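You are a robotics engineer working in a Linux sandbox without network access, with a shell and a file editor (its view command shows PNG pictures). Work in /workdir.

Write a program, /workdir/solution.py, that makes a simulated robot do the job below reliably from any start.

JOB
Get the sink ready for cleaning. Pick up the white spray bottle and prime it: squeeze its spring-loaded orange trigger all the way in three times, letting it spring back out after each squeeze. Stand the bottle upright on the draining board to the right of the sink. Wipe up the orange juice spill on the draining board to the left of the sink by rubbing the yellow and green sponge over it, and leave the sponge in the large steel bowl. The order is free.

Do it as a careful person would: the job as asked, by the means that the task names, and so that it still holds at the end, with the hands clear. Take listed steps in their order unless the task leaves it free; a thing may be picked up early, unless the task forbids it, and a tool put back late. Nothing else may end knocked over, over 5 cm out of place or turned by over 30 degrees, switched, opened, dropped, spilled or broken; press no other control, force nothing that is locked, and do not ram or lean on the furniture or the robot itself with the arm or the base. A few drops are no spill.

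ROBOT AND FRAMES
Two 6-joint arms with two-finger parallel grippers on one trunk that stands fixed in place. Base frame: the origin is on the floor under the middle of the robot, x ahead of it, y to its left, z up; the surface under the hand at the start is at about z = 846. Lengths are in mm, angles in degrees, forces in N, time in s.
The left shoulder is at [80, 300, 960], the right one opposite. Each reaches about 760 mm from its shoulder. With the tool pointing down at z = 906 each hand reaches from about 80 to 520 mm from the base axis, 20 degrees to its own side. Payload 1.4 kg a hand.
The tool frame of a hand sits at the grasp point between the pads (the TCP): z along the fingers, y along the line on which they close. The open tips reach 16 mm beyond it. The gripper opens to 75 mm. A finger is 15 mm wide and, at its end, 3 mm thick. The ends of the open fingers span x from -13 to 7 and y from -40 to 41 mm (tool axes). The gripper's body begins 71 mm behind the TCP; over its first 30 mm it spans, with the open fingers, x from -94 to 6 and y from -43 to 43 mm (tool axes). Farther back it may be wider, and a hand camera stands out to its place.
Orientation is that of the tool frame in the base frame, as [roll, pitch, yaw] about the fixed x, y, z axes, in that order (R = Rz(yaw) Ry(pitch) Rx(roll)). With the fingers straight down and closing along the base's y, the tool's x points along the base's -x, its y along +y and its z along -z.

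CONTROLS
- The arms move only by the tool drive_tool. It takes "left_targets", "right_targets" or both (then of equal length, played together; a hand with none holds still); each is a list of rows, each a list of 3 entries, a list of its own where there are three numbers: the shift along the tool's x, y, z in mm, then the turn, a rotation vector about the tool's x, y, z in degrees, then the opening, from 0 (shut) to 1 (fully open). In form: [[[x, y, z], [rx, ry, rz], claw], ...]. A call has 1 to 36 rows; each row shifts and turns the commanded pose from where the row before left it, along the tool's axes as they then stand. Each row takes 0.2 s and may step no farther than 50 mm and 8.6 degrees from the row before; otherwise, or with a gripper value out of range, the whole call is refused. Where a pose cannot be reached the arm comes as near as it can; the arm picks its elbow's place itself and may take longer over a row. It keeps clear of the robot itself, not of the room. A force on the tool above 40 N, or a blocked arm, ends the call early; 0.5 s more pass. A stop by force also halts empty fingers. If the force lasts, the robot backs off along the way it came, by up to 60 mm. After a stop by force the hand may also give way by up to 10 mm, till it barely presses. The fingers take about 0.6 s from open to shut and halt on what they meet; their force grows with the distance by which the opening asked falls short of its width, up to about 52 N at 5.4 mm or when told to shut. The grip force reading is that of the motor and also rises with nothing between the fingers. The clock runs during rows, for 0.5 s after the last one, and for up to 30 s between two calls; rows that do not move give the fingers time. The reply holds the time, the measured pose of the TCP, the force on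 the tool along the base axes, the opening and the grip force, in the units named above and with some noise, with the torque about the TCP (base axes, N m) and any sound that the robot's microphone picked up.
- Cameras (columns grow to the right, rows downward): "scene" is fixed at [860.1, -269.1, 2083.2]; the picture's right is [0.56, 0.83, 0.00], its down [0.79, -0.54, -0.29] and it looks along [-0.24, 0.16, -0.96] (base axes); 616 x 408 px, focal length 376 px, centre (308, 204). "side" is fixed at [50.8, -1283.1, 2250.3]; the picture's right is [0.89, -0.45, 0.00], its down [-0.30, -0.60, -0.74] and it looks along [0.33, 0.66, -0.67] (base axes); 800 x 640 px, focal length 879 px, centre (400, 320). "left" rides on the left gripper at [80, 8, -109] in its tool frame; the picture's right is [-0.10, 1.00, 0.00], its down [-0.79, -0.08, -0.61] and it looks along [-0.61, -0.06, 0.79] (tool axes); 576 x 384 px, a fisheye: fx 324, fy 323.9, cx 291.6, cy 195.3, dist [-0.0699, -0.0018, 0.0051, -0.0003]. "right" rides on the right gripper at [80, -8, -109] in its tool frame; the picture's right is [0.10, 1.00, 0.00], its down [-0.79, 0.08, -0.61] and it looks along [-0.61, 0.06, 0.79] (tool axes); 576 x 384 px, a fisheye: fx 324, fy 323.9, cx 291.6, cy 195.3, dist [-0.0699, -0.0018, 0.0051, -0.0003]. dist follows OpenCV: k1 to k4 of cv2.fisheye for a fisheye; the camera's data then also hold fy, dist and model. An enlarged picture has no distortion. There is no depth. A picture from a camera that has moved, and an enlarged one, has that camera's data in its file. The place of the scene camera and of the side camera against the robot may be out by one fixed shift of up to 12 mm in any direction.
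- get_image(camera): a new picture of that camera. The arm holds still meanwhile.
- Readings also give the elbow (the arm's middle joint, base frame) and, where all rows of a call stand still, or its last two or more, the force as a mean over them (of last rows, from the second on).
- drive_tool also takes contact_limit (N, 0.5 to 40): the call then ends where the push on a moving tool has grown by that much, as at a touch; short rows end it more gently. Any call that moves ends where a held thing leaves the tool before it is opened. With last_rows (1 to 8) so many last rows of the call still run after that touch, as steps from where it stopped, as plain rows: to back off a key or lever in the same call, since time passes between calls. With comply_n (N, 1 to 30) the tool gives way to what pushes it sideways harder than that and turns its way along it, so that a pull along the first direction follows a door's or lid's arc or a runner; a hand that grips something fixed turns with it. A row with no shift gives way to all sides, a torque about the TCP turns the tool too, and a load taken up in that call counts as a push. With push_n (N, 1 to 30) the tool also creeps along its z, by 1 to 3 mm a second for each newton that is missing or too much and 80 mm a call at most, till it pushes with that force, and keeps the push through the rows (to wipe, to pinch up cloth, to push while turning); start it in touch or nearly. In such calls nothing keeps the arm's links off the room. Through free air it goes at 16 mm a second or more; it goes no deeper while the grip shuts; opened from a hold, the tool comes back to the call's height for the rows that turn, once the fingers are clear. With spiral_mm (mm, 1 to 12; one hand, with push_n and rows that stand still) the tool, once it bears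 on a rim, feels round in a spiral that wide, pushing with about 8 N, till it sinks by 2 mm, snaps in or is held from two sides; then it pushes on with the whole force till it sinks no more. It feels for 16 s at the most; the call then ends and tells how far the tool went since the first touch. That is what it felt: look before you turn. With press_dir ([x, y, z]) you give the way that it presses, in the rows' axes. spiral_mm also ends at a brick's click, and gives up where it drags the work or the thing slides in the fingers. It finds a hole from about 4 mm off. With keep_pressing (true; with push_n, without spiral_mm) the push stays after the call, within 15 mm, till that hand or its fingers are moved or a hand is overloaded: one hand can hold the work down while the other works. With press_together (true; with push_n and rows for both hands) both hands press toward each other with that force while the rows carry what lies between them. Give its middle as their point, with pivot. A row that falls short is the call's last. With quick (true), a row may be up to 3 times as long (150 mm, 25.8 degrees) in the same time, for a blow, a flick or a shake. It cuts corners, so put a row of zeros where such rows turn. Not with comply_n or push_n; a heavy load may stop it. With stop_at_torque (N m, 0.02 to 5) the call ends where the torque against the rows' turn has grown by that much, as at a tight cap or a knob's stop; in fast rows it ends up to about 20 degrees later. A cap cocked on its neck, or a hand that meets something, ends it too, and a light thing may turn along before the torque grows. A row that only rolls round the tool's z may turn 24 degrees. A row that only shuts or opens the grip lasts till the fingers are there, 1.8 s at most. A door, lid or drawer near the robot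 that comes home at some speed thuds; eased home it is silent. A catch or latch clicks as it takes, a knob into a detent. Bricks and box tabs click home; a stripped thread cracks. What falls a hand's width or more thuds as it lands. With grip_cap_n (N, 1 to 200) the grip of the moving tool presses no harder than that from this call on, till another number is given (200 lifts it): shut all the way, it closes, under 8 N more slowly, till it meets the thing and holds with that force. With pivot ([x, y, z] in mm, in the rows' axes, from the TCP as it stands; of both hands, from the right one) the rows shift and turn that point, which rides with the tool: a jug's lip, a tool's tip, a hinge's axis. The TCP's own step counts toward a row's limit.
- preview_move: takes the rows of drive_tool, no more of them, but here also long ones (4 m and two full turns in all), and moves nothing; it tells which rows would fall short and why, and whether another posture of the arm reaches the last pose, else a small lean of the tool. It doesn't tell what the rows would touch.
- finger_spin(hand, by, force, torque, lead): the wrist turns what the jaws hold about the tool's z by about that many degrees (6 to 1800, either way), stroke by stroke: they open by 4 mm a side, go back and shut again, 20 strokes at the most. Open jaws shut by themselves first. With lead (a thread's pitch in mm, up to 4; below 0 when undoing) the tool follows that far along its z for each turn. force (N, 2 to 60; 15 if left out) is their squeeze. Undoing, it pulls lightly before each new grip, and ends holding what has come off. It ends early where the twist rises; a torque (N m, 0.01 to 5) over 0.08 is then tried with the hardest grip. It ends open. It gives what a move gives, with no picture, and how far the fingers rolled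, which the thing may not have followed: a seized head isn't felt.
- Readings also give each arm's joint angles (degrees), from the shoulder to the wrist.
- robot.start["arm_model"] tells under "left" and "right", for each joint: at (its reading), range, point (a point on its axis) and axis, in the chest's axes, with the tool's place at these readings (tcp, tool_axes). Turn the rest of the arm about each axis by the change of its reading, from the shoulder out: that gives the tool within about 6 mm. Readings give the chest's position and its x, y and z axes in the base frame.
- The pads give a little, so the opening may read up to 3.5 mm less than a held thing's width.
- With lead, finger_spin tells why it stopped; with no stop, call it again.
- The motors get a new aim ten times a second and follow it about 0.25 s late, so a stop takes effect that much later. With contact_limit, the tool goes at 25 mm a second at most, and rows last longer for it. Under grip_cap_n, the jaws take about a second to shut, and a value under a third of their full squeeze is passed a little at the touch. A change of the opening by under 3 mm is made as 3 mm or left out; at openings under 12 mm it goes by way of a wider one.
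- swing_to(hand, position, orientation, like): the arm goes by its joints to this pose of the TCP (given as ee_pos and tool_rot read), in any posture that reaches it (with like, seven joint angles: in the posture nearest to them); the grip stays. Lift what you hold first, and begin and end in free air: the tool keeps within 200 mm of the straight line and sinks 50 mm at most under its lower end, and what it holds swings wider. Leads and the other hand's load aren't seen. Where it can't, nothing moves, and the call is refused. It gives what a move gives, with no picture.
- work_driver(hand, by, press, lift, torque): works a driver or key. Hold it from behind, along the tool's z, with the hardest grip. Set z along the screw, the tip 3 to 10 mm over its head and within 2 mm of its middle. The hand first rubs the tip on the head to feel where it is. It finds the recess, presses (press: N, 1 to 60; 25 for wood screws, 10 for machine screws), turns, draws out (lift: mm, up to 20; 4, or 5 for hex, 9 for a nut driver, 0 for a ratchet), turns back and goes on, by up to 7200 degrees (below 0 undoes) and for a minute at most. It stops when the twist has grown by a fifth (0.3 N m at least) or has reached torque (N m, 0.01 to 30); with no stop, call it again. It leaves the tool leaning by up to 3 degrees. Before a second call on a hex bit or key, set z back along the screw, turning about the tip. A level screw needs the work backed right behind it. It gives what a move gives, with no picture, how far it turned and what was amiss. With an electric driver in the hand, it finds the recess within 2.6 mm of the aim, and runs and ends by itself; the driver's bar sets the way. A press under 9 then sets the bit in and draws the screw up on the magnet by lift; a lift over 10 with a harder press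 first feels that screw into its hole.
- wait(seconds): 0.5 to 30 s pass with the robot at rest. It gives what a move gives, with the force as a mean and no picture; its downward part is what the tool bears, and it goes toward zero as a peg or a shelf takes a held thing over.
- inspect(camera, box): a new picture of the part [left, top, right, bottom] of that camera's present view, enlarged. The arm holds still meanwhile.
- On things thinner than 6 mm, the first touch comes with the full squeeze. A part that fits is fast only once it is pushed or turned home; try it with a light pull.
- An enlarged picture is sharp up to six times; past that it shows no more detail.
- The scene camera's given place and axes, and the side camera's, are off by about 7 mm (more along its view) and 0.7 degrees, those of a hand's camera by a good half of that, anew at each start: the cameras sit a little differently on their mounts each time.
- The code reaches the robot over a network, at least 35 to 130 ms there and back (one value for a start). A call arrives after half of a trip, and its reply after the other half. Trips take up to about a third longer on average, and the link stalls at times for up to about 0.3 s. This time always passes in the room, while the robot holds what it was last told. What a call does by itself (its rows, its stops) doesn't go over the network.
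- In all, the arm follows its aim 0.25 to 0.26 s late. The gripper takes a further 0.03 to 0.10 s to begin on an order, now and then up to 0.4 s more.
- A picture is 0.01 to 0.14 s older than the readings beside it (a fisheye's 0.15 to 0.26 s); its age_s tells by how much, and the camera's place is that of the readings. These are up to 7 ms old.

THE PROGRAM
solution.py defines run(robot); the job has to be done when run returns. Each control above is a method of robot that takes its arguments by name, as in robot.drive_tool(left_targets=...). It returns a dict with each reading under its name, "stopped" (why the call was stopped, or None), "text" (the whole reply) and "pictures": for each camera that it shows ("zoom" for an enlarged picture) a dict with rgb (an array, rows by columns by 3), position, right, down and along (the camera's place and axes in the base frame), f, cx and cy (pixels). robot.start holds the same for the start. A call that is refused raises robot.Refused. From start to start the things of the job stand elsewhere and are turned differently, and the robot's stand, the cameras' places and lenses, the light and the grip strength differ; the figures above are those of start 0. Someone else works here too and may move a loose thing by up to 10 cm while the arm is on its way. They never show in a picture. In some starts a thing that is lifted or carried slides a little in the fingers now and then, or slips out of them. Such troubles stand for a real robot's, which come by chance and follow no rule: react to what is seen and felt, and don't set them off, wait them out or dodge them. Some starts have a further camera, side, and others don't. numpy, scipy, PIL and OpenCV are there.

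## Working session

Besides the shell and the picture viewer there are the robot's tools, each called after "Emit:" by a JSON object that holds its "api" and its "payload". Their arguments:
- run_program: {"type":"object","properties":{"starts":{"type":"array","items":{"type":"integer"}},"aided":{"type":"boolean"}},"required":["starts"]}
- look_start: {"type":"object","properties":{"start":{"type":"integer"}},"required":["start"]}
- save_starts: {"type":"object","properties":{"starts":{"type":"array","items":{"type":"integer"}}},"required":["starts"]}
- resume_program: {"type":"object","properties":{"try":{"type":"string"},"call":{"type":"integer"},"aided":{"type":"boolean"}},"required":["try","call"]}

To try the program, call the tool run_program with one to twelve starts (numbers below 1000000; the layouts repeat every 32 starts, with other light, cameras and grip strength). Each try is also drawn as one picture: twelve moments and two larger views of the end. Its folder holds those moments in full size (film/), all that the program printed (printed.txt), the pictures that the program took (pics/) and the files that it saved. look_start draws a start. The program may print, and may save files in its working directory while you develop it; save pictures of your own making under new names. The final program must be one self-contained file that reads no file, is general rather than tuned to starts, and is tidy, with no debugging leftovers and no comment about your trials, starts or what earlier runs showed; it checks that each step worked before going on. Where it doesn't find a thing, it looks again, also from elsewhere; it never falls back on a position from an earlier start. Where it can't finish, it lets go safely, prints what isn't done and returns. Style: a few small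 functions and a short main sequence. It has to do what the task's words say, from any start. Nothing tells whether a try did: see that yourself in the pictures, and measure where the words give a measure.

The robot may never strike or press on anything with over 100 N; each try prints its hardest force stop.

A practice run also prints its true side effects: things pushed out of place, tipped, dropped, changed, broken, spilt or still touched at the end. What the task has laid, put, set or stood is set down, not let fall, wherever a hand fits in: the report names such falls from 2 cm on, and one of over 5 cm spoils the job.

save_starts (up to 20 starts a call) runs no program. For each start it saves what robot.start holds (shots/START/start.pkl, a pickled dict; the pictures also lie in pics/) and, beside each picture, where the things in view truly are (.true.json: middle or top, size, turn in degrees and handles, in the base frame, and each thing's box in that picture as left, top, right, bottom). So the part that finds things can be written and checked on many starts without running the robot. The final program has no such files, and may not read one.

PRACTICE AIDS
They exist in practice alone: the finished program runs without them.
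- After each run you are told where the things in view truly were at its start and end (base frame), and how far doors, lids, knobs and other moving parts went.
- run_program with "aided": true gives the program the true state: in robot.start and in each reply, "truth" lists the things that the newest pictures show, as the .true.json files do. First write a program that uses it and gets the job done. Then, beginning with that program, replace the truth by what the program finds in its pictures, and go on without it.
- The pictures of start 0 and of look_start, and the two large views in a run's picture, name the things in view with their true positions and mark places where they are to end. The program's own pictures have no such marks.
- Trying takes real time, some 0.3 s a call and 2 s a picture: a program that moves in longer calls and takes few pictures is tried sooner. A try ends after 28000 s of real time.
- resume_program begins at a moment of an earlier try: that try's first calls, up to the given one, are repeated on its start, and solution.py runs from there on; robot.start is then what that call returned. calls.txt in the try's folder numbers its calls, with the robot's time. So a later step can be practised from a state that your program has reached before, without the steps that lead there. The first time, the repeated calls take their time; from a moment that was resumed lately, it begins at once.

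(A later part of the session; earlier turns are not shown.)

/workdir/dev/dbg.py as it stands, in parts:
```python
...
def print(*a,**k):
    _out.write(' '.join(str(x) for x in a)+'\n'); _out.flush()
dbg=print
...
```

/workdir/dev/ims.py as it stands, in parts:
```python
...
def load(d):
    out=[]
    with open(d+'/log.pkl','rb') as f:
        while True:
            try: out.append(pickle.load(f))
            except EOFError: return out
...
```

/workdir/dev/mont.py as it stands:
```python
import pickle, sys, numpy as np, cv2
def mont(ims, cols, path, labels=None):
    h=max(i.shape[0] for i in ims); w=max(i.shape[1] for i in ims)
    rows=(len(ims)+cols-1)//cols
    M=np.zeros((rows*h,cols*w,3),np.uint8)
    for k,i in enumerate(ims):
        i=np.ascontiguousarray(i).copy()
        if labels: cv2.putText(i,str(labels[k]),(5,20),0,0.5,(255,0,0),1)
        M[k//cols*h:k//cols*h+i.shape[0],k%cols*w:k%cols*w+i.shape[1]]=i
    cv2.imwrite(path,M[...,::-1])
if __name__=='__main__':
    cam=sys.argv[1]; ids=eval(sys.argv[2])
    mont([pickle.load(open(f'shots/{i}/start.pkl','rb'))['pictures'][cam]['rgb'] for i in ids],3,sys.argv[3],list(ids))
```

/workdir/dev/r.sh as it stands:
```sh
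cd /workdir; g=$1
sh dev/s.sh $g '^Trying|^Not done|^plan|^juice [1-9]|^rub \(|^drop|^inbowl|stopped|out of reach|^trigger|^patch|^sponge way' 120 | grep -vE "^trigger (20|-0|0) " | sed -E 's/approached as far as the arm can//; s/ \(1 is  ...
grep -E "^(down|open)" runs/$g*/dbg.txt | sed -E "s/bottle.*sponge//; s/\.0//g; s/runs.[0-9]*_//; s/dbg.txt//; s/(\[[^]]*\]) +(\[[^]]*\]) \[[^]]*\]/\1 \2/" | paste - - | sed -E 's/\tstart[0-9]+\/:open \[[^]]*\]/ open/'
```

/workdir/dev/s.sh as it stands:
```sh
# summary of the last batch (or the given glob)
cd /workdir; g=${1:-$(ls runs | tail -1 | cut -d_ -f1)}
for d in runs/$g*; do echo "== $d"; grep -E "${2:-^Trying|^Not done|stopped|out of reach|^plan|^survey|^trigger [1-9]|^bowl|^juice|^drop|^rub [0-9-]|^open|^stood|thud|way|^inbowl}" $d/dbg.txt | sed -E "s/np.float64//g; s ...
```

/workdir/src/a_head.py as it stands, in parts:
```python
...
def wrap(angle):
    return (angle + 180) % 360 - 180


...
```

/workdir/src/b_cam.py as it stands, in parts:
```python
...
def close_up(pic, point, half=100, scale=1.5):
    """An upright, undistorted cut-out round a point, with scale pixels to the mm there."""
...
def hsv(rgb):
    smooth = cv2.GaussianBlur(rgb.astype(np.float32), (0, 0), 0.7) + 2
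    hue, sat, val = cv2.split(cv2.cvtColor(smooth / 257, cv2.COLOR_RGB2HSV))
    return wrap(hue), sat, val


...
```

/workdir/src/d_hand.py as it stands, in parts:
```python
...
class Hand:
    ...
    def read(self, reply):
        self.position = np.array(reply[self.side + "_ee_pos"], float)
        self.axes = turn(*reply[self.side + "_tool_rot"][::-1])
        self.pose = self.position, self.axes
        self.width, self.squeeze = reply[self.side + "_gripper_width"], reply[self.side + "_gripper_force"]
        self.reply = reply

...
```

Emit:
{"api": "run_program", "payload": {"starts": [28,22,39,18,41,29,60,75], "aided": true}}

```text
start 28: the program ran to its end; ended at 474 s after 201 calls; force stops 0; side effects: none; picture: runs/026_start28/film.png
truly, at the start (base frame, mm): spray bottle middle [514.0, 108.0, 832.0], turned -122.0 degrees; spray bottle trigger middle [534.0, 139.0, 922.0], turned to -0.0 degrees (shut 0.0, open 20.0); right draining board top [605.0, -335.0, 846.0], turned -90.0 degrees; sponge middle [398.0, 551.0, 863.0]; large steel bowl middle [675.0, 471.0, 919.0], turned -90.0 degrees; black cupboard door middle [321.0, 331.0, 473.0], turned to 0.0 degrees (shut 0.0, open 92.0); white cupboard door middle [321.0, -211.0, 473.0], turned to 0.0 degrees (shut 0.0, open 110.0)
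truly, at the end (base frame, mm): spray bottle middle [513.0, 107.0, 832.0], turned -118.0 degrees; spray bottle trigger middle [531.0, 140.0, 922.0], turned to -0.0 degrees (shut 0.0, open 20.0); right draining board top [605.0, -335.0, 846.0], turned -90.0 degrees; sponge middle [738.0, 473.0, 873.0]; large steel bowl middle [675.0, 471.0, 919.0], turned -90.0 degrees; stop cock middle [203.0, 652.0, 1160.0], turned to 90.0 degrees (shut 0.0, open 90.0)
truly, parts that move: spray bottle trigger turns from 0 (shut) to 20 (open) degrees: -0 at the start, -0 to -0 on the way, -0 at the end; black cupboard door turns from 0 (shut) to 92 (open) degrees: 0 at the start, 0 to 0 on the way, 0 at the end; white cupboard door turns from 0 (shut) to 110 (open) degrees: 0 at the start, 0 to 0 on the way, 0 at the end; stop cock turns from 0 (shut) to 90 (open) degrees: 90 at the start, 90 to 90 on the way, 90 at the end

start 22: the program ran to its end; ended at 320 s after 164 calls; force stops 0; side effects: none; picture: runs/026_start22/film.png
truly, at the start (base frame, mm): spray bottle middle [568.0, -7.0, 832.0], turned 143.0 degrees; spray bottle trigger middle [597.0, -29.0, 922.0], turned to -0.0 degrees (shut 0.0, open 20.0); right draining board top [605.0, -335.0, 846.0], turned -90.0 degrees; sponge middle [405.0, 515.0, 863.0]; large steel bowl middle [675.0, 471.0, 919.0], turned -90.0 degrees; black cupboard door middle [321.0, 331.0, 473.0], turned to 0.0 degrees (shut 0.0, open 92.0); white cupboard door middle [321.0, -211.0, 473.0], turned to 0.0 degrees (shut 0.0, open 110.0)
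truly, at the end (base frame, mm): spray bottle middle [501.0, -335.0, 981.0], turned 180.0 degrees; spray bottle trigger middle [538.0, -335.0, 1072.0], turned to -0.0 degrees (shut 0.0, open 20.0); right draining board top [605.0, -335.0, 846.0], turned -90.0 degrees; sponge middle [734.0, 468.0, 871.0]; large steel bowl middle [675.0, 471.0, 919.0], turned -90.0 degrees
truly, parts that move: spray bottle trigger turns from 0 (shut) to 20 (open) degrees: -0 at the start, -0 to 20 on the way, -0 at the end; black cupboard door turns from 0 (shut) to 92 (open) degrees: 0 at the start, 0 to 0 on the way, 0 at the end; white cupboard door turns from 0 (shut) to 110 (open) degrees: 0 at the start, 0 to 0 on the way, 0 at the end; stop cock turns from 0 (shut) to 90 (open) degrees: 90 at the start, 90 to 90 on the way, 90 at the end; tap lever turns from 0 (shut) to 90 (open) degrees: 0 at the start, 0 to 0 on the way, 0 at the end

start 39: the program ran to its end; ended at 327 s after 168 calls; force stops 0; side effects: none; picture: runs/026_start39/film.png
truly, at the start (base frame, mm): spray bottle middle [639.0, 94.0, 832.0], turned -21.0 degrees; spray bottle trigger middle [604.0, 107.0, 922.0], turned to -0.0 degrees (shut 0.0, open 20.0); right draining board top [605.0, -335.0, 846.0], turned -90.0 degrees; sponge middle [397.0, 567.0, 864.0]; large steel bowl middle [675.0, 471.0, 919.0], turned -90.0 degrees; black cupboard door middle [321.0, 331.0, 473.0], turned to 0.0 degrees (shut 0.0, open 92.0); white cupboard door middle [321.0, -211.0, 473.0], turned to 0.0 degrees (shut 0.0, open 110.0)
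truly, at the end (base frame, mm): spray bottle middle [523.0, -305.0, 981.0], turned 179.0 degrees; spray bottle trigger middle [560.0, -306.0, 1072.0], turned to -0.0 degrees (shut 0.0, open 20.0); right draining board top [605.0, -335.0, 846.0], turned -90.0 degrees; sponge middle [732.0, 481.0, 872.0]; large steel bowl middle [675.0, 471.0, 919.0], turned -90.0 degrees; stop cock middle [203.0, 652.0, 1160.0], turned to 90.0 degrees (shut 0.0, open 90.0)
truly, parts that move: spray bottle trigger turns from 0 (shut) to 20 (open) degrees: -0 at the start, -0 to 20 on the way, -0 at the end; black cupboard door turns from 0 (shut) to 92 (open) degrees: 0 at the start, 0 to 0 on the way, 0 at the end; white cupboard door turns from 0 (shut) to 110 (open) degrees: 0 at the start, 0 to 0 on the way, 0 at the end; stop cock turns from 0 (shut) to 90 (open) degrees: 90 at the start, 90 to 90 on the way, 90 at the end; tap lever turns from 0 (shut) to 90 (open) degrees: 0 at the start, 0 to 0 on the way, 0 at the end

start 18: the program ran to its end; ended at 319 s after 167 calls; force stops 0; side effects: none; picture: runs/026_start18/film.png
truly, at the start (base frame, mm): spray bottle middle [536.0, -34.0, 832.0], turned 6.0 degrees; spray bottle trigger middle [499.0, -38.0, 922.0], turned to -0.0 degrees (shut 0.0, open 20.0); right draining board top [605.0, -335.0, 846.0], turned -90.0 degrees; sponge middle [406.0, 461.0, 862.0]; large steel bowl middle [675.0, 471.0, 919.0], turned -90.0 degrees; black cupboard door middle [321.0, 331.0, 473.0], turned to 0.0 degrees (shut 0.0, open 92.0); white cupboard door middle [321.0, -211.0, 473.0], turned to 0.0 degrees (shut 0.0, open 110.0)
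truly, at the end (base frame, mm): spray bottle middle [517.0, -323.0, 981.0], turned 180.0 degrees; spray bottle trigger middle [553.0, -323.0, 1072.0], turned to -0.0 degrees (shut 0.0, open 20.0); right draining board top [605.0, -335.0, 846.0], turned -90.0 degrees; sponge middle [715.0, 436.0, 871.0]; large steel bowl middle [675.0, 471.0, 919.0], turned -90.0 degrees; stop cock middle [203.0, 652.0, 1160.0], turned to 90.0 degrees (shut 0.0, open 90.0)
truly, parts that move: spray bottle trigger turns from 0 (shut) to 20 (open) degrees: -0 at the start, -0 to 20 on the way, -0 at the end; black cupboard door turns from 0 (shut) to 92 (open) degrees: 0 at the start, 0 to 0 on the way, 0 at the end; white cupboard door turns from 0 (shut) to 110 (open) degrees: 0 at the start, 0 to 0 on the way, 0 at the end; stop cock turns from 0 (shut) to 90 (open) degrees: 90 at the start, 90 to 90 on the way, 90 at the end; tap lever turns from 0 (shut) to 90 (open) degrees: 0 at the start, 0 to 0 on the way, 0 at the end

start 41: the program ran to its end; ended at 568 s after 249 calls; force stops 0; side effects: none; picture: runs/026_start41/film.png
truly, at the start (base frame, mm): spray bottle middle [499.0, 27.0, 832.0], turned 89.0 degrees; spray bottle trigger middle [498.0, -10.0, 922.0], turned to -0.0 degrees (shut 0.0, open 20.0); right draining board top [605.0, -285.0, 846.0], turned -90.0 degrees; sponge middle [395.0, 599.0, 863.0]; large steel bowl middle [675.0, 521.0, 919.0], turned -90.0 degrees; black cupboard door middle [321.0, 381.0, 473.0], turned to 0.0 degrees (shut 0.0, open 92.0); white cupboard door middle [321.0, -161.0, 473.0], turned to 0.0 degrees (shut 0.0, open 110.0)
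truly, at the end (base frame, mm): spray bottle middle [518.0, 48.0, 832.0], turned -149.0 degrees; spray bottle trigger middle [549.0, 67.0, 922.0], turned to -0.0 degrees (shut 0.0, open 20.0); right draining board top [605.0, -285.0, 846.0], turned -90.0 degrees; sponge middle [741.0, 542.0, 874.0]; large steel bowl middle [675.0, 521.0, 919.0], turned -90.0 degrees; stop cock middle [203.0, 702.0, 1160.0], turned to 90.0 degrees (shut 0.0, open 90.0)
truly, parts that move: spray bottle trigger turns from 0 (shut) to 20 (open) degrees: -0 at the start, -0 to -0 on the way, -0 at the end; black cupboard door turns from 0 (shut) to 92 (open) degrees: 0 at the start, 0 to 0 on the way, 0 at the end; white cupboard door turns from 0 (shut) to 110 (open) degrees: 0 at the start, 0 to 0 on the way, 0 at the end; stop cock turns from 0 (shut) to 90 (open) degrees: 90 at the start, 90 to 90 on the way, 90 at the end; tap lever turns from 0 (shut) to 90 (open) degrees: 0 at the start, 0 to 0 on the way, 0 at the end; socket switch turns from -9 (shut) to 9 (open) degrees: -9 at the start, -9 to -9 on the way, -9 at the end
solution.py:501: UserWarning: Gimbal lock detected. Setting third angle to zero since it is not possible to uniquely determine all angles.
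  hand.drive(rows + hand.rows_to(pose, 6))
solution.py:408: UserWarning: Gimbal lock detected. Setting third angle to zero since it is not possible to uniquely determine all angles.
  if self.drive([row for pose in poses for row in self.rows_to(pose, step)]):
solution.py:392: UserWarning: Gimbal lock detected. Setting third angle to zero since it is not possible to uniquely determine all angles.
  self.drive([[[0, 0, 0], [0, 0, 0], self.claw]] * rows, **options)

start 29: the program ran to its end; ended at 448 s after 223 calls; force stops 0; side effects: none; picture: runs/026_start29/film.png
truly, at the start (base frame, mm): spray bottle middle [559.0, -40.0, 832.0], turned 140.0 degrees; spray bottle trigger middle [587.0, -63.0, 922.0], turned to -0.0 degrees (shut 0.0, open 20.0); right draining board top [655.0, -335.0, 846.0], turned -90.0 degrees; sponge middle [439.0, 548.0, 864.0]; large steel bowl middle [725.0, 471.0, 919.0], turned -90.0 degrees; black cupboard door middle [371.0, 331.0, 473.0], turned to 0.0 degrees (shut 0.0, open 92.0); white cupboard door middle [371.0, -211.0, 473.0], turned to 0.0 degrees (shut 0.0, open 110.0)
truly, at the end (base frame, mm): spray bottle middle [563.0, -330.0, 981.0], turned 179.0 degrees; spray bottle trigger middle [600.0, -330.0, 1072.0], turned to -0.0 degrees (shut 0.0, open 20.0); right draining board top [655.0, -335.0, 846.0], turned -90.0 degrees; sponge middle [794.0, 456.0, 875.0]; large steel bowl middle [725.0, 471.0, 919.0], turned -90.0 degrees; stop cock middle [253.0, 652.0, 1160.0], turned to 90.0 degrees (shut 0.0, open 90.0)
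truly, parts that move: spray bottle trigger turns from 0 (shut) to 20 (open) degrees: -0 at the start, -0 to 20 on the way, -0 at the end; black cupboard door turns from 0 (shut) to 92 (open) degrees: 0 at the start, 0 to 0 on the way, 0 at the end; white cupboard door turns from 0 (shut) to 110 (open) degrees: 0 at the start, 0 to 0 on the way, 0 at the end; stop cock turns from 0 (shut) to 90 (open) degrees: 90 at the start, 90 to 90 on the way, 90 at the end; tap lever turns from 0 (shut) to 90 (open) degrees: 0 at the start, 0 to 0 on the way, 0 at the end; socket switch turns from -9 (shut) to 9 (open) degrees: -9 at the start, -9 to -9 on the way, -9 at the end

start 60: the program ran to its end; ended at 489 s after 206 calls; force stops 0; side effects: none; picture: runs/026_start60/film.png
truly, at the start (base frame, mm): spray bottle middle [514.0, 108.0, 832.0], turned -122.0 degrees; spray bottle trigger middle [534.0, 139.0, 922.0], turned to -0.0 degrees (shut 0.0, open 20.0); right draining board top [605.0, -335.0, 846.0], turned -90.0 degrees; sponge middle [398.0, 551.0, 863.0]; large steel bowl middle [675.0, 471.0, 919.0], turned -90.0 degrees; black cupboard door middle [321.0, 331.0, 473.0], turned to 0.0 degrees (shut 0.0, open 92.0); white cupboard door middle [321.0, -211.0, 473.0], turned to 0.0 degrees (shut 0.0, open 110.0)
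truly, at the end (base frame, mm): spray bottle middle [514.0, 107.0, 832.0], turned -119.0 degrees; spray bottle trigger middle [531.0, 140.0, 922.0], turned to -0.0 degrees (shut 0.0, open 20.0); right draining board top [605.0, -335.0, 846.0], turned -90.0 degrees; sponge middle [740.0, 476.0, 874.0]; large steel bowl middle [675.0, 471.0, 919.0], turned -90.0 degrees; stop cock middle [203.0, 652.0, 1160.0], turned to 90.0 degrees (shut 0.0, open 90.0)
truly, parts that move: spray bottle trigger turns from 0 (shut) to 20 (open) degrees: -0 at the start, -0 to -0 on the way, -0 at the end; black cupboard door turns from 0 (shut) to 92 (open) degrees: 0 at the start, 0 to 0 on the way, 0 at the end; white cupboard door turns from 0 (shut) to 110 (open) degrees: 0 at the start, 0 to 0 on the way, 0 at the end; stop cock turns from 0 (shut) to 90 (open) degrees: 90 at the start, 90 to 90 on the way, 90 at the end; socket switch turns from -9 (shut) to 9 (open) degrees: -9 at the start, -9 to -9 on the way, -9 at the end

start 75: the program ran to its end; ended at 265 s after 145 calls; force stops 0; side effects: none; picture: runs/026_start75/film.png
truly, at the start (base frame, mm): spray bottle middle [509.0, 14.0, 832.0], turned -96.0 degrees; spray bottle trigger middle [513.0, 51.0, 922.0], turned to -0.0 degrees (shut 0.0, open 20.0); right draining board top [605.0, -435.0, 846.0], turned -90.0 degrees; sponge middle [410.0, 450.0, 863.0]; large steel bowl middle [675.0, 371.0, 919.0], turned -90.0 degrees; stop cock middle [203.0, 552.0, 1160.0], turned to 90.0 degrees (shut 0.0, open 90.0); black cupboard door middle [321.0, 231.0, 473.0], turned to 0.0 degrees (shut 0.0, open 92.0); white cupboard door middle [321.0, -311.0, 473.0], turned to 0.0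 degrees (shut 0.0, open 110.0)
truly, at the end (base frame, mm): spray bottle middle [525.0, -434.0, 981.0], turned 180.0 degrees; spray bottle trigger middle [561.0, -434.0, 1072.0], turned to -0.0 degrees (shut 0.0, open 20.0); right draining board top [605.0, -435.0, 846.0], turned -90.0 degrees; sponge middle [720.0, 372.0, 869.0]; large steel bowl middle [675.0, 371.0, 919.0], turned -90.0 degrees
truly, parts that move: spray bottle trigger turns from 0 (shut) to 20 (open) degrees: -0 at the start, -0 to 20 on the way, -0 at the end; stop cock turns from 0 (shut) to 90 (open) degrees: 90 at the start, 90 to 90 on the way, 90 at the end; black cupboard door turns from 0 (shut) to 92 (open) degrees: 0 at the start, 0 to 0 on the way, 0 at the end; white cupboard door turns from 0 (shut) to 110 (open) degrees: 0 at the start, 0 to 0 on the way, 0 at the end; tap lever turns from 0 (shut) to 90 (open) degrees: 0 at the start, 0 to 0 on the way, 0 at the end
```

```bash
cd /workdir && sh dev/r.sh 026; grep -vE "^  [lr] t" runs/026_start28/dbg.txt | cut -c1-200 | head -70
```

```text
runs/026_start18|plan left (180, 30) 84 30.3|plan left (180, 30) 84 28.0|plan right (0, 35) 36 24.7|plan right (0, 40) 36 22.9|sponge way 37 54 -14 0 30|juice 2964|juice 3560|rub (0, 20) 17.9|patch [0. 0. 0. 0. 0.] 0.4 0.2|drop [ 20.2 -36. -89.1] [(6, 102), (5, 63), (9, 33), (7, 32), (10, 26)]|inbowl 7376|
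runs/026_start22|plan right (22, 30) 36 24.5|plan right (22, 30) 36 25.4| r t78.5 ['stopped in row 6 (right hand): the held thing left the tool|Trying again: the right hand was stopped in row 6 (right hand): the held thing left the tool|plan right (12, 22) 36 28.1|plan right (12, 40) 36 25.2|sponge way -13 54 -14 0 50|juice 1828|juice 4500|rub (10, 30) 16.9|patch [0. 0. 0. 0. 0.] 0.3 0.2|drop [ 29.1 7.4 -88. ] [(8, 105), (7, 76), (9, 39), (6, 25), (3, 26)]|inbowl 8896|
runs/026_start28|plan right (-22, 22) 36 12.0|Trying again: the bottle is not where it was.|plan left (192, 35) 90 9.5|Trying again: the bottle is not where it was.| l t92.3 ['left hand out of reach, : row 3 (row 3: joint 4 at its end (1 is at the shoul| l t93 ['left hand out of reach, : row 1 (row 1: joint 4 at its end (1 is at the shoulde|plan right (-30, 8) 36 9.9|Trying again: the bottle is not where it was.|plan left (210, 22) 96 10.3|Trying again: the bottle is not where it was.| l t169.4 ['left hand out of reach, : row 1 (row 1: joint 4 at its end (1 is at the shou|plan right (-22, 8) 36 10.5|Trying again: the bottle is not where it was.|plan left (210, 15) 102 -0.2|Trying again: the bottle is not where it was.| l t245 ['left hand out of reach, : row 3 (row 3: joint 4, 6 at its end (1 is at the sho| l t245.9 ['left hand out of reach, : row 2 (row 2: joint 4 at its end (1 is at the shou|plan right (-30, 22) 36 7.1|Trying again: the bottle is not where it was.|plan right (-22, 22) 36 25.2|Trying again: the bottle is not where it was.|plan right (-22, 8) 36 11.5|Trying again: the bottle is not where it was.|sponge way 22 54 -14 0 32|juice 3628|juice 3708|rub (10, 40) 15.7|patch [ 0. -3. 0. 0. 0.] 0.3 0.2|drop [ 38.7 10.1 -89.5] [(6, 95), (7, 67), (8, 35), (8, 29), (4, 29)]|inbowl 6900|Not done: priming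 the bottle.|Not done: standing the bottle on the right draining board.|
runs/026_start29|plan right (12, 30) 36 18.5|plan right (12, 35) 36 16.0| r t79.8 ['stopped in row 6 (right hand): the held thing left the tool|Trying again: the right hand was stopped in row 6 (right hand): the held thing left the tool|plan right (0, 30) 36 19.3|plan right (0, 35) 36 21.6| r t147.9 ['stopped in row 12 (right hand): the held thing left the tool|Trying again: the right hand was stopped in row 12 (right hand): the held thing left the tool|plan right (0, 30) 36 33.1|plan right (0, 30) 36 32.8|sponge way -47 80 -14 12 13|sponge way -2 54 -14 0 53|juice 2936|juice 4020|rub (20, 30) 14.9|patch [ 0. -3. 0. 0. 0.] 0.3 0.2|drop [ 39.4 -30.8 -84.7] [(9, 95), (6, 65), (9, 39), (6, 32), (5, 26)]|inbowl 10924|
runs/026_start39|plan left (180, 35) 84 37.3|plan left (180, 35) 84 35.2| l t92.5 ['left hand out of reach, : row 2 (row 2: joint 4 at its end (1 is at the shoul|plan right (0, 40) 36 29.5|plan right (0, 40) 36 23.5|sponge way 97 54 -14 0 37|juice 2104|juice 3020|rub (10, 20) 22.2|patch [ 0. -3. 0. 0. 0.] 0.3 0.2|drop [ 29. 7.6 -88. ] [(8, 105), (7, 76), (5, 42), (6, 25), (3, 26)]|inbowl 7292|
runs/026_start41|plan left (0, 40) 30 18.6| l t50.7 ['left hand out of reach, : row 14 (row 14: joint 4 at its end (1 is at the sho|plan left (0, 40) 30 19.6| l t98.3 ['left hand out of reach, : row 2 (row 2: joint 4 at its end (1 is at the shoul|plan right (-22, 8) 36 10.5|Trying again: the bottle is not where it was.|plan right (-22, 8) 36 11.5|Trying again: the bottle is not where it was.|plan left (192, 40) 90 21.3|Trying again: the bottle is not where it was.| l t210.7 ['left hand out of reach, : row 2 (row 2: joint 4 at its end (1 is at the shou| l t211.5 ['left hand out of reach, : row 1 (row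 1: joint 4 at its end (1 is at the shou|plan left (192, 40) 90 18.9|Trying again: the bottle is not where it was.| l t250.3 ['left hand out of reach, : row 2 (row 2: joint 4 at its end (1 is at the shou| l t251 ['left hand out of reach, : row 1 (row 1: joint 4 at its end (1 is at the should|plan left (192, 40) 90 18.5|Trying again: the bottle is not where it was.| l t289.7 ['left hand out of reach, : row 2 (row 2: joint 4 at its end (1 is at the shou| l t290.4 ['left hand out of reach, : row 1 (row 1: joint 4 at its end (1 is at the shou|plan left (192, 40) 90 20.5|Trying again: the bottle is not where it was.| l t330.2 ['left hand out of reach, : row 2 (row 2: joint 4 at its end (1 is at the shou| l t331 ['left hand out of reach, : row 1 (row 1: joint 4 at its end (1 is at the should|plan right (-30, 8) 36 8.9|Trying again: the bottle is not where it was.|plan left (192, 40) 90 21.0|Trying again: the bottle is not where it was.| l t408.2 ['left hand out of reach, : row 2 (row 2: joint 4 at its end (1 is at the shou| l t409 ['left hand out of reach, : row 1 (row 1: joint 4 at its end (1 is at the should|sponge way 119 90 -26 -6 14|sponge way 0 54 -14 0 54|juice 3240|juice 3756|rub (10, 35) 18.1|patch [0. 0. 0. 0. 0.] 0.3 0.2|drop [ 37.7 13.4 -87.2] [(5, 106), (7, 78), (10, 58), (22, 37), (31, 26)]|inbowl 9512|Not done: priming the bottle.|Not done: standing the bottle on the right draining board.|
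runs/026_start60|plan right (-22, 8) 36 7.8|Trying again: the bottle is not where it was.|plan left (202, 30) 84 8.9|Trying again: the bottle is not where it was.| l t94.3 ['left hand out of reach, : row 3 (row 3: joint 4 at its end (1 is at the shoul| l t95.1 ['left hand out of reach, : row 1 (row 1: joint 4 at its end (1 is at the shoul|plan left (202, 35) 84 11.0|Trying again: the bottle is not where it was.| l t133.5 ['left hand out of reach, : row 4 (row 4: joint 4 at its end (1 is at the shou| l t134.2 ['left hand out of reach, : row 1 (row 1: joint 4 at its end (1 is at the shou|plan right (-30, 8) 36 11.5|Trying again: the bottle is not where it was.|plan right (-22, 8) 36 11.5|Trying again: the bottle is not where it was.|plan left (210, 30) 84 8.2|Trying again: the bottle is not where it was.| l t249.8 ['left hand out of reach, : row 2 (row 2: joint 4 at its end (1 is at the shou|plan left (210, 35) 84 9.5|Trying again: the bottle is not where it was.| l t289.8 ['left hand out of reach, : row 2 (row 2: joint 4 at its end (1 is at the shou|plan left (202, 35) 84 9.3|Trying again: the bottle is not where it was.| l t330.5 ['left hand out of reach, : row 4 (row 4: joint 4 at its end (1 is at the shou| l t331.3 ['left hand out of reach, : row 1 (row 1: joint 4 at its end (1 is at the shou|plan left (192, 30) 84 8.7| l t362.8 ['left hand out of reach, : row 10 (row 10: joint 4 at its end (1 is at the sh|Trying again: the bottle is not where it was.| l t370.3 ['left hand out of reach, : row 2 (row 2: joint 4 at its end (1 is at the shou| l t371.1 ['left hand out of reach, : row 1 (row 1: joint 4 at its end (1 is at the shou|sponge way 21 54 -14 0 37|juice 1968|juice 3852|rub (10, 30) 16.5|patch [0. 0. 0. 0. 0.] 0.3 0.2|drop [ 38.7 10. -89.5] [(6, 107), (6, 67), (8, 35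), (7, 29), (4, 29)]|inbowl 6132|Not done: priming the bottle.|Not done: standing the bottle on the right draining board.|
runs/026_start75|plan right (0, 40) 36 23.6|plan right (0, 40) 36 28.2|sponge way 105 54 -14 -12 29|juice 2304|juice 3956|rub (20, 20) 18.6|juice 68|rub (0, 20) 21.4|patch [ 0. -3. 0. 0. 0.] 0.4 0.2|drop [ 29.8 3.4 -93.4] [(8, 78), (6, 73), (8, 40), (9, 29), (11, 27)]|inbowl 7352|
start18/:down [697.9 433.6 902. ] [714, 426, 894] bowl [[675, 471, 919], 0] open [715, 436, 871] bowl [[675, 471, 919], 0]
start22/:down [714.2 467.6 898.8] [725, 475, 878] bowl [[675, 471, 919], 0] open [734, 468, 871] bowl [[675, 471, 919], 0]
start28/:down [716.2 470.6 897.1] [737, 479, 877] bowl [[675, 471, 919], 0] open [738, 473, 873] bowl [[675, 471, 919], 0]
start29/:down [765.4 451.9 897.8] [786, 443, 886] bowl [[725, 471, 919], 0] open [794, 456, 875] bowl [[725, 471, 919], 0]
start39/:down [707.8 467.4 886.8] [726, 489, 879] bowl [[675, 471, 919], 0] open [732, 481, 872] bowl [[675, 471, 919], 0]
start41/:down [716.5 533.7 905.7] [732, 548, 885] bowl [[675, 521, 919], 0] open [741, 542, 874] bowl [[675, 521, 919], 0]
start60/:down [715.9 470.5 891.1] [739, 479, 881] bowl [[675, 471, 919], 0] open [740, 476, 874] bowl [[675, 471, 919], 0]
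start75/:down [707.3 376.8 893.3] [720, 381, 882] bowl [[675, 371, 919], 0] open [720, 372, 869] bowl [[675, 371, 919], 0]
lens left [ 3.   2.1 -5.5] 0.82
lens right [-4.2 -7.5  0.5] 0.69
sink [614.   48.  846.2] [605.0, -335.0, 846.0] lens [ 1.4  3.2 -5.6] [ 5.2 -4.7  5. ]
bowl [ 681.5  472.5 1007.2] [1.8 3.9] 0.54 [675.0, 471.0, 919.0]
levelled [676.5 461.7 991.2]
survey right score 621 [424.4 275.6 915.2] yaw 107.2 in tool [-85.3 300.9 219.3] truth [514.0, 108.0, 832.0] -122.0 0
plan right (-22, 22) 36.0 12.003786160341235
sight right score 20 [ 334.4  245.8 1023.8] yaw 117.2 in tool [-67.4  88.7  62.8] truth [514.0, 108.0, 832.0] -122.0 0
Trying again: the bottle is not where it was.
zoom 480 is not a number from 0 to 408
survey right score 755 [440.7 332.6 915.2] yaw 113.9 in tool [-112.4  343.   256.4] truth [514.0, 108.0, 832.0] -122.0 0
plan left (192, 35) 90.0 9.573626182586022
sight left score 1900 [517.4  98.2 908.6] yaw 53.3 in tool [-131.   -77.4  325.1] truth [514.0, 108.0, 832.0] -122.0 0
Trying again: the bottle is not where it was.
zoom 480 is not a number from 0 to 408
survey right score 724 [438.7 325.7 915.2] yaw 111.1 in tool [-123.7  332.4  240.3] truth [514.0, 108.0, 832.0] -122.0 0
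plan right (-30, 8) 36.0 9.93588741417284
sight right score 48 [501.8 243.8 850.7] yaw 85.4 in tool [107.2 -76.2  74. ] truth [514.0, 108.0, 832.0] -122.0 0
Trying again: the bottle is not where it was.
zoom 480 is not a number from 0 to 408
survey right score 860 [449.6 363.3 915.2] yaw 115.8 in tool [-134.6  363.9  269.6] truth [514.0, 108.0, 832.0] -122.0 0
plan left (210, 22) 96.0 10.300910673544642
sight left score -182 [509.  451.7 838. ] yaw 105.7 in tool [ 86.  103.2 167.3] truth [514.0, 108.0, 832.0] -122.0 0
Trying again: the bottle is not where it was.
zoom 480 is not a number from 0 to 408
survey right score 708 [435.4 313.6 915.2] yaw 110.1 in tool [-116.6  325.6  241.3] truth [514.0, 108.0, 832.0] -122.0 0
plan right (-22, 8) 36.0 10.569598057314977
sight right score 28 [550.7 327.  851.3] yaw 82.2 in tool [ 108.  -118.   159.6] truth [514.0, 108.0, 832.0] -122.0 0
Trying again: the bottle is not where it was.
zoom 480 is not a number from 0 to 408
survey right score 940 [462.  407.5 915.2] yaw 117.5 in tool [-155.9  394.   287.1] truth [514.0, 107.0, 832.0] -119.0 0
plan left (210, 15) 102.0 -0.275296977721581
sight left score 660 [499.2 129.2 895.4] yaw 59.6 in tool [ -14.5 -214.8  316.3] truth [514.0, 107.0, 832.0] -119.0 0
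Trying again: the bottle is not where it was.
zoom 480 is not a number from 0 to 408
survey right score 656 [427.6 291.3 915.2] yaw 109.0 in tool [-95.3 311.3 231.6] truth [514.0, 107.0, 832.0] -119.0 0
plan right (-30, 22) 36.0 7.107578238163512
sight right score 18 [ 321.5  377.6 1038.7] yaw 105.4 in tool [-117.1  119.2  150.8] truth [514.0, 107.0, 832.0] -119.0 0
Trying again: the bottle is not where it was.
zoom 480 is not a number from 0 to 408
survey right score 620 [419.8 259.3 915.2] yaw 108.0 in tool [-70.  290.4 220.3] truth [514.0, 107.0, 832.0] -119.0 0
plan right (-22, 22) 36.0 25.223840455661218
sight right score 20 [ 330.7  247.7 1029.3] yaw 112.0 in tool [-72.3  89.2  81.9] truth [514.0, 107.0, 832.0] -119.0 0
Trying again: the bottle is not where it was.
zoom 480 is not a number from 0 to 408
survey right score 685 [432.1 300.  915.2] yaw 110.6 in tool [-97.1 319.8 240.3] truth [514.0, 107.0, 832.0] -119.0 0
plan right (-22, 8) 36.0 11.54745013469119
sight right score 24 [439.3 253.3 859.5] yaw 115.4 in tool [113.    0.3  95.5] truth [514.0, 107.0, 832.0] -119.0 0
Trying again: the bottle is not where it was.
zoom 480 is not a number from 0 to 408
bowl [ 682.4  472.1 1006.4] [1.9 3.8] 0.54 [675.0, 471.0, 919.0]
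levelled [677.  461.7 991.2]
sponge left score 5434 [400.4 554.6 882.5] yaw 22.8 in tool [ -4.8  72.6 113.3] truth [398.0, 551.0, 863.0] None None
sponge way 22 54 -14 0 32
sponge left score 4709 [391.1 558.8 880.7] yaw 23.0 in tool [ 3.4  8.3 82.4] truth [398.0, 551.0, 863.0] None None
sponge left score 4331 [390.1 558.6 877.2] yaw 22.7 in tool [-3.5  0.3 52.8] truth [398.0, 551.0, 863.0] None None
gripped [376.7 552.6 885.8] bottle [[513.0, 107.0, 832.0], -118.0, 0] sponge [398.0, 553.0, 863.0] [850.0, 850.0, 850.0, 850.0] bowl [[675.0, 471.0, 919.0], 0]
juice 3628 mm2 [404.  330.  846.2] [478.  406.  846.2]
juice 3708 mm2 [390.  330.  846.2] [460.  414.  846.2]
rub (10, 40) 15.758346022505457
rub [393.6 391.2 878.2] bottle [[513.0, 107.0, 832.0], -118.0, 0] sponge [415.0, 386.0, 862.0] [851.0, 875.0, 864.0, 851.0] bowl [[675.0, 471.0, 919.0], 0]
juice 0 mm2
juice 0 mm2
patch [ 0. -3.  0.  0.  0.] 0.36 0.26
bowl [ 682.4  469.1 1006.4] [1.9 3.8] 0.36 [675.0, 471.0, 919.0]
drop [ 38.7  10.1 -89.5] [(6, 95), (7, 67), (8, 35), (8, 29), (4, 29)]
down [716.2 470.6 897.1] bottle [[513.0, 107.0, 832.0], -118.0, 0] sponge [737.0, 479.0, 877.0] [882.0, 874.0, 872.0, 886.0] bowl [[675.0, 471.0, 919.0], 0]
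open [717.6 470.4 900.2] bottle [[513.0, 107.0, 832.0], -118.0, 0] sponge [738.0, 473.0, 873.0] [870.0, 884.0, 877.0, 862.0] bowl [[675.0, 471.0, 919.0], 0]
inbowl 6900
Not done: priming the bottle.
```

```bash
cd /workdir && cat dev/ims.py; python3 dev/ims.py 'runs/026_start28' ':survey' 320; python3 - <<'E'
import pickle,cv2,numpy as np
f=open('/workdir/runs/026_start28/log.pkl','rb'); L=[]
while True:
    try: L.append(pickle.load(f))
    except EOFError: break
s=[k for t,k in L if t=='survey']
cv2.imwrite('/workdir/dev/m2.png',np.hstack([s[0]['pic']['rgb'][::-1,::-1,::-1],s[1]['pic']['rgb'][::-1,::-1,::-1]]))
E
```

```text
import sys,pickle,glob,cv2; sys.path.insert(0,'/workdir/dev')
from mont import mont
def load(d):
    out=[]
    with open(d+'/log.pkl','rb') as f:
        while True:
            try: out.append(pickle.load(f))
            except EOFError: return out
if __name__=='__main__':
    ds=[sorted(glob.glob('/workdir/runs/*'))[-1]] if sys.argv[1]=='last' else sorted(glob.glob('/workdir/runs/'+sys.argv[1]))
    L=[]
    for d in ds:
        M=[(d.split('start')[-1]+' '+t,k) for t,k in load(d) if 'im' in k]
        if len(sys.argv)>2 and sys.argv[2]:
            M=[m for m in M if any(w in m[0] for w in sys.argv[2][1:].split(','))] if sys.argv[2][0]==':' else [M[i] for i in eval(sys.argv[2],{'n':len(M)})]
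        L+=M
    S=int(sys.argv[3]) if len(sys.argv)>3 else 250
    ims=[cv2.resize(k['im'],None,fx=S/max(k['im'].shape),fy=S/max(k['im'].shape),interpolation=cv2.INTER_AREA) for t,k in L]
    mont(ims,min(len(ims),1500//S),'/workdir/dev/m.png',[t for t,k in L]); print(ds,len(L))Traceback (most recent call last):
  File "/workdir/dev/ims.py", line 19, in <module>
    mont(ims,min(len(ims),1500//S),'/workdir/dev/m.png',[t for t,k in L]); print(ds,len(L))
    ~~~~^^^^^^^^^^^^^^^^^^^^^^^^^^^^^^^^^^^^^^^^^^^^^^^^^^^^^^^^^^^^^^^^^
  File "/workdir/dev/mont.py", line 3, in mont
    h=max(i.shape[0] for i in ims); w=max(i.shape[1] for i in ims)
ValueError: max() iterable argument is empty
```

```bash
cd /workdir && python3 dev/ims.py '026_start28' ':survey' 300
```

```text
['/workdir/runs/026_start28'] 9
```

View /workdir/dev/m.png

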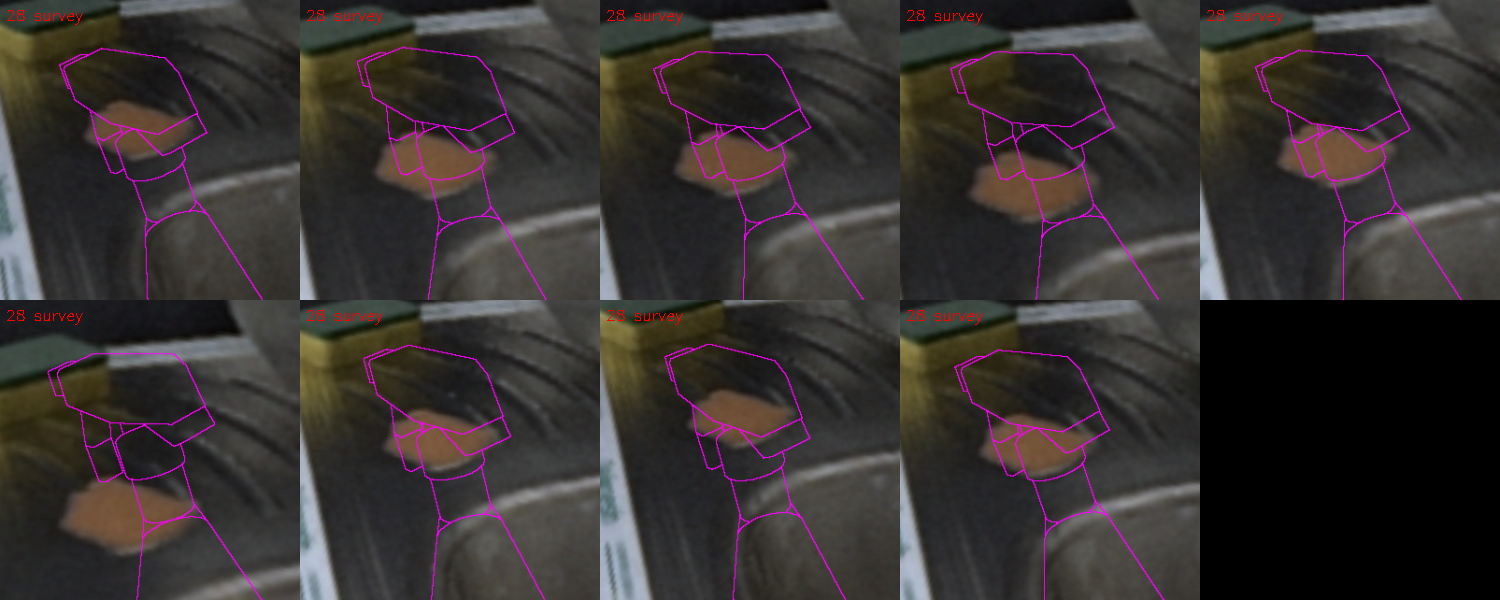

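View /workdir/dev/m2.png

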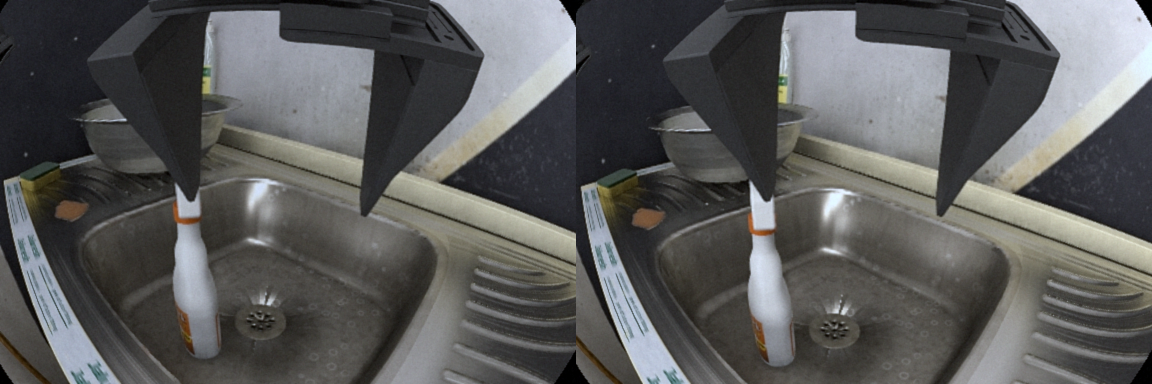

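```bash
cd /workdir && cat dev/data.py | head -40; nproc; cat > dev/surv.py <<'E'
"""collect survey pictures with truth"""
import sys,glob,re,pickle,numpy as np
sys.path.insert(0,'/workdir/dev')
from ims import load
out=[]
for d in sorted(glob.glob('/workdir/runs/02[0-9]_*')):
    try: L=load(d); T=open(d+'/dbg.txt').read().split('\n')
    except Exception as e: continue
    s=[l for l in T if l.startswith('sink')]
    if not s: continue
    S=np.array([float(x) for x in re.search(r'\[([^\]]*)\]',s[0]).group(1).split()])
    lines=[l for l in T if l.startswith('survey')]; N=[k for t,k in L if t=='survey']
    if len(lines)!=len(N): print('mismatch',d); continue
    for l,k in zip(lines,N):
        m=re.search(r'truth \[([^\]]*)\] (\S+) (\S+)',l)
        if not m: continue
        c=np.array([float(x) for x in m.group(1).split(',')])
        out.append(dict(run=d.split('/')[-1],sink=S,pic=k['pic'],truth=c,yaw=float(m.group(2))+180,side=l.split()[1],hp=k['hp'],old=(k.get('score'),k.get('P'))))
pickle.dump(out,open('/workdir/dev/surv.pkl','wb')); print(len(out))
E
python3 dev/surv.py
```

```text
import pickle, json, glob, numpy as np
def start(i):
    s=pickle.load(open(f'/workdir/shots/{i}/start.pkl','rb')); T={}
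    for f in glob.glob(f'/workdir/shots/{i}/pics/*.true.json'):
        for t in json.load(open(f))['things']: T[t['name']]=t
    return s,T
2
138
```

```bash
cd /workdir && cat > dev/lib.py <<'E'
import glob
src=''.join(open(f).read() for f in sorted(glob.glob('/workdir/src/[a-y]_*.py')))
def _n(*a,**k): pass
dbg=note=dbg_juice=dbg_fit=dbg_bowl=_n
exec(compile(src,'src','exec'))
np.set_printoptions(precision=1,suppress=True,linewidth=170)
E
cat > dev/surv1.py <<'E'
import sys,pickle; sys.path.insert(0,'/workdir/dev')
from lib import *
D=pickle.load(open('/workdir/dev/surv.pkl','rb'))
for d in D:
    pic=d['pic']; c=d['truth']+[0,0,85]
    def sats(p,h):
        v=close_up(pic,p,h,1.5); hue,sat,val=hsv(v['rgb']); m=(abs(hue-18)<15)&(sat>.35)&(v['seen']>.9)&(val>.09)
        return (m.sum()*4//9, *(np.percentile(sat[m],[50,90]).round(2) if m.sum() else ()), *(np.percentile(hue[m],[50]).round(0) if m.sum() else ()))
    sc,P=d['old']
    print(d['run'],d['side'][0],(c-d['sink'])[:2].round(),int(wrap(d['yaw'])),None if sc is None else (round(sc),round(float(np.linalg.norm((P-c)[:2])))),'bottle',*sats(c+[0,0,15],55),'| spill',*sats(d['sink']+[-175,320,0],45))
E
python3 dev/surv1.py | awk 'NR%2==0' | cut -c1-140
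```

```text
020_start12 r [ -78. -376.] 0 (925, 11) bottle 1000 0.7 0.79 22.0 | spill 0
020_start13 r [-86. -48.] 97 (1518, 4) bottle 1400 0.79 0.84 24.0 | spill 1192 0.48 0.5 25.0
020_start16 r [-4.  4.] 174 (2182, 36) bottle 1992 0.77 0.84 24.0 | spill 1495 0.48 0.5 26.0
020_start16 r [ -79. -384.] 1 (1024, 4) bottle 1048 0.71 0.8 22.0 | spill 0
020_start26 r [-105.  -60.] 11 (927, 57) bottle 698 0.8 0.86 24.0 | spill 229 0.44 0.48 25.0
020_start27 r [ 54. -30.] 176 (2007, 44) bottle 1940 0.76 0.83 24.0 | spill 1528 0.47 0.5 26.0
020_start27 r [-116. -115.] 36 (343, 9) bottle 239 0.61 0.81 22.0 | spill 1508 0.47 0.5 26.0
020_start8 r [-38. -18.] -152 (1691, 32) bottle 1391 0.71 0.83 23.0 | spill 1756 0.49 0.52 27.0
020_start8 r [ -87. -378.] 0 (943, 5) bottle 958 0.68 0.76 21.0 | spill 0
021_start11 r [-100.   61.] 83 (1026, 12) bottle 925 0.76 0.83 24.0 | spill 1689 0.49 0.52 26.0
021_start21 r [-20. -67.] 43 (587, 32) bottle 522 0.72 0.82 23.0 | spill 1473 0.5 0.53 26.0
021_start27 r [ 54. -30.] 176 (1979, 39) bottle 1928 0.76 0.83 24.0 | spill 1531 0.47 0.5 26.0
021_start27 r [ -83. -384.] 0 (929, 7) bottle 986 0.7 0.8 22.0 | spill 0
021_start29 r [ -83. -386.] -1 (878, 6) bottle 978 0.69 0.79 22.0 | spill 0
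021_start3 r [ -71. -381.] 1 (1007, 7) bottle 1012 0.7 0.77 22.0 | spill 0
021_start9 r [-104.  -50.] 31 (213, 19) bottle 166 0.61 0.82 23.0 | spill 452 0.47 0.51 26.0
021_start9 r [ -72. -382.] 1 (908, 8) bottle 1003 0.7 0.78 22.0 | spill 0
022_start14 r [-96. -50.] 85 (1267, 20) bottle 1189 0.77 0.84 25.0 | spill 1370 0.49 0.52 27.0
022_start15 r [-103.   50.] -128 (1490, 30) bottle 1260 0.76 0.83 24.0 | spill 1524 0.49 0.52 27.0
022_start15 r [ -85. -369.] -1 (828, 11) bottle 910 0.72 0.8 22.0 | spill 0
022_start17 r [-95. -39.] 23 (424, 22) bottle 373 0.63 0.83 23.0 | spill 1510 0.47 0.49 26.0
022_start18 r [-68. -86.] -174 (1885, 27) bottle 1645 0.73 0.81 24.0 | spill 1436 0.48 0.5 27.0
022_start18 r [ -85. -374.] 0 (920, 12) bottle 970 0.69 0.78 22.0 | spill 0
022_start19 r [ -76. -368.] -3 (837, 16) bottle 854 0.69 0.78 22.0 | spill 0
022_start20 r [-91. -40.] 10 (728, 3) bottle 730 0.75 0.82 23.0 | spill 1537 0.48 0.51 26.0
022_start25 r [-52. -68.] 153 (2123, 18) bottle 1836 0.78 0.84 24.0 | spill 1531 0.48 0.51 26.0
022_start25 r [-120. -110.] 36 (384, 10) bottle 228 0.63 0.83 23.0 | spill 1512 0.48 0.51 26.0
022_start34 r [-132.   60.] 60 (119, 117) bottle 261 0.5 0.69 22.0 | spill 431 0.47 0.5 27.0
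022_start34 r [ -80. -384.] 2 (1004, 29) bottle 1093 0.71 0.79 22.0 | spill 0
022_start39 r [-109.  -51.] 86 (1139, 4) bottle 1090 0.77 0.83 24.0 | spill 1533 0.48 0.5 26.0
022_start41 r [-117.  -71.] -91 (1938, 18) bottle 1809 0.76 0.83 25.0 | spill 712 0.5 0.52 27.0
022_start41 l [-100.  -50.] 30 (1563, 11) bottle 1530 0.75 0.83 24.0 | spill 0
022_start41 l [-96. -55.] 32 (1577, 11) bottle 1541 0.75 0.83 24.0 | spill 0
022_start41 r [ -74. -387.] 0 (1011, 8) bottle 1060 0.7 0.78 22.0 | spill 0
025_start17 r [-101.  -45.] 23 (395, 17) bottle 340 0.65 0.84 22.0 | spill 1505 0.47 0.5 26.0
025_start18 r [-68. -86.] -174 (1897, 29) bottle 1634 0.73 0.82 24.0 | spill 1440 0.48 0.5 26.0
025_start18 r [-117. -106.] 36 (334, 10) bottle 128 0.64 0.75 22.0 | spill 1441 0.47 0.5 27.0
025_start22 r [-18. -53.] -37 (1376, 17) bottle 1404 0.77 0.82 24.0 | spill 1044 0.49 0.51 27.0
025_start23 r [-36. -41.] 60 (915, 17) bottle 876 0.77 0.83 24.0 | spill 1216 0.49 0.51 26.0
025_start24 r [-102.  -12.] 48 (225, 19) bottle 262 0.53 0.76 22.0 | spill 1571 0.49 0.52 26.0
025_start24 r [-100. -380.] 1 (943, 14) bottle 982 0.7 0.78 22.0 | spill 0
025_start27 r [-100.  -62.] 109 (1535, 8) bottle 1468 0.76 0.85 24.0 | spill 1582 0.48 0.51 26.0
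025_start28 r [-100.   60.] 58 (273, 16) bottle 294 0.64 0.78 24.0 | spill 769 0.48 0.51 26.0
025_start28 r [ -82. -385.] 1 (962, 5) bottle 1058 0.71 0.8 23.0 | spill 0
025_start30 r [ -80. -374.] 0 (973, 7) bottle 986 0.7 0.79 22.0 | spill 0
025_start39 r [-105.  -45.] 86 (1099, 4) bottle 1090 0.77 0.83 24.0 | spill 1532 0.47 0.5 26.0
025_start39 l [-119.  -99.] 35 (1382, 10) bottle 1421 0.74 0.82 23.0 | spill 0
025_start39 r [ -76. -364.] -1 (729, 18) bottle 856 0.69 0.78 22.0 | spill 0
026_start18 r [-91. -51.] 84 (1358, 11) bottle 1199 0.76 0.82 24.0 | spill 1421 0.47 0.5 27.0
026_start22 r [-18. -53.] -37 (1396, 16) bottle 1407 0.76 0.82 24.0 | spill 1039 0.49 0.51 27.0
026_start22 r [ -85. -381.] 0 (1056, 9) bottle 978 0.7 0.77 21.0 | spill 0
026_start28 r [-100.   60.] 58 (755, 236) bottle 281 0.61 0.77 24.0 | spill 662 0.48 0.51 26.0
026_start28 r [-100.   60.] 58 (860, 263) bottle 292 0.61 0.78 24.0 | spill 707 0.48 0.51 27.0
026_start28 r [-100.   59.] 61 (940, 305) bottle 312 0.64 0.78 24.0 | spill 693 0.48 0.51 26.0
026_start28 r [-100.   59.] 61 (620, 179) bottle 318 0.63 0.78 24.0 | spill 702 0.48 0.5 26.0
026_start29 r [-97. -94.] -40 (1413, 11) bottle 1306 0.78 0.84 24.0 | spill 1639 0.49 0.52 26.0
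026_start29 r [-109.  -98.] -7 (908, 11) bottle 831 0.76 0.83 23.0 | spill 1622 0.49 0.52 26.0
026_start39 r [39. 34.] 159 (1728, 32) bottle 1468 0.73 0.8 24.0 | spill 1502 0.47 0.5 26.0
026_start39 r [ -77. -365.] -1 (820, 19) bottle 875 0.68 0.79 21.0 | spill 0
026_start41 r [-98. -50.] 31 (697, 299) bottle 179 0.63 0.82 23.0 | spill 800 0.49 0.52 26.0
026_start41 r [-98. -50.] 31 (708, 311) bottle 172 0.62 0.82 23.0 | spill 809 0.5 0.52 27.0
026_start41 r [-98. -50.] 31 (757, 332) bottle 173 0.63 0.82 23.0 | spill 781 0.5 0.52 26.0
026_start41 r [-98. -50.] 31 (692, 313) bottle 186 0.59 0.81 23.0 | spill 763 0.49 0.51 26.0
026_start60 r [-82.  50.] 58 (791, 224) bottle 97 0.58 0.78 23.0 | spill 847 0.5 0.51 26.0
026_start60 r [-82.  50.] 58 (860, 249) bottle 160 0.65 0.77 24.0 | spill 852 0.49 0.51 27.0
026_start60 r [-82.  50.] 58 (787, 223) bottle 84 0.61 0.79 23.0 | spill 876 0.49 0.51 26.0
026_start60 r [-82.  49.] 61 (861, 262) bottle 101 0.64 0.79 23.0 | spill 818 0.49 0.51 27.0
026_start60 r [-82.  49.] 61 (869, 246) bottle 121 0.63 0.76 23.0 | spill 871 0.49 0.51 27.0
026_start75 r [ -85. -386.] 0 (987, 7) bottle 935 0.71 0.81 23.0 | spill 0
```

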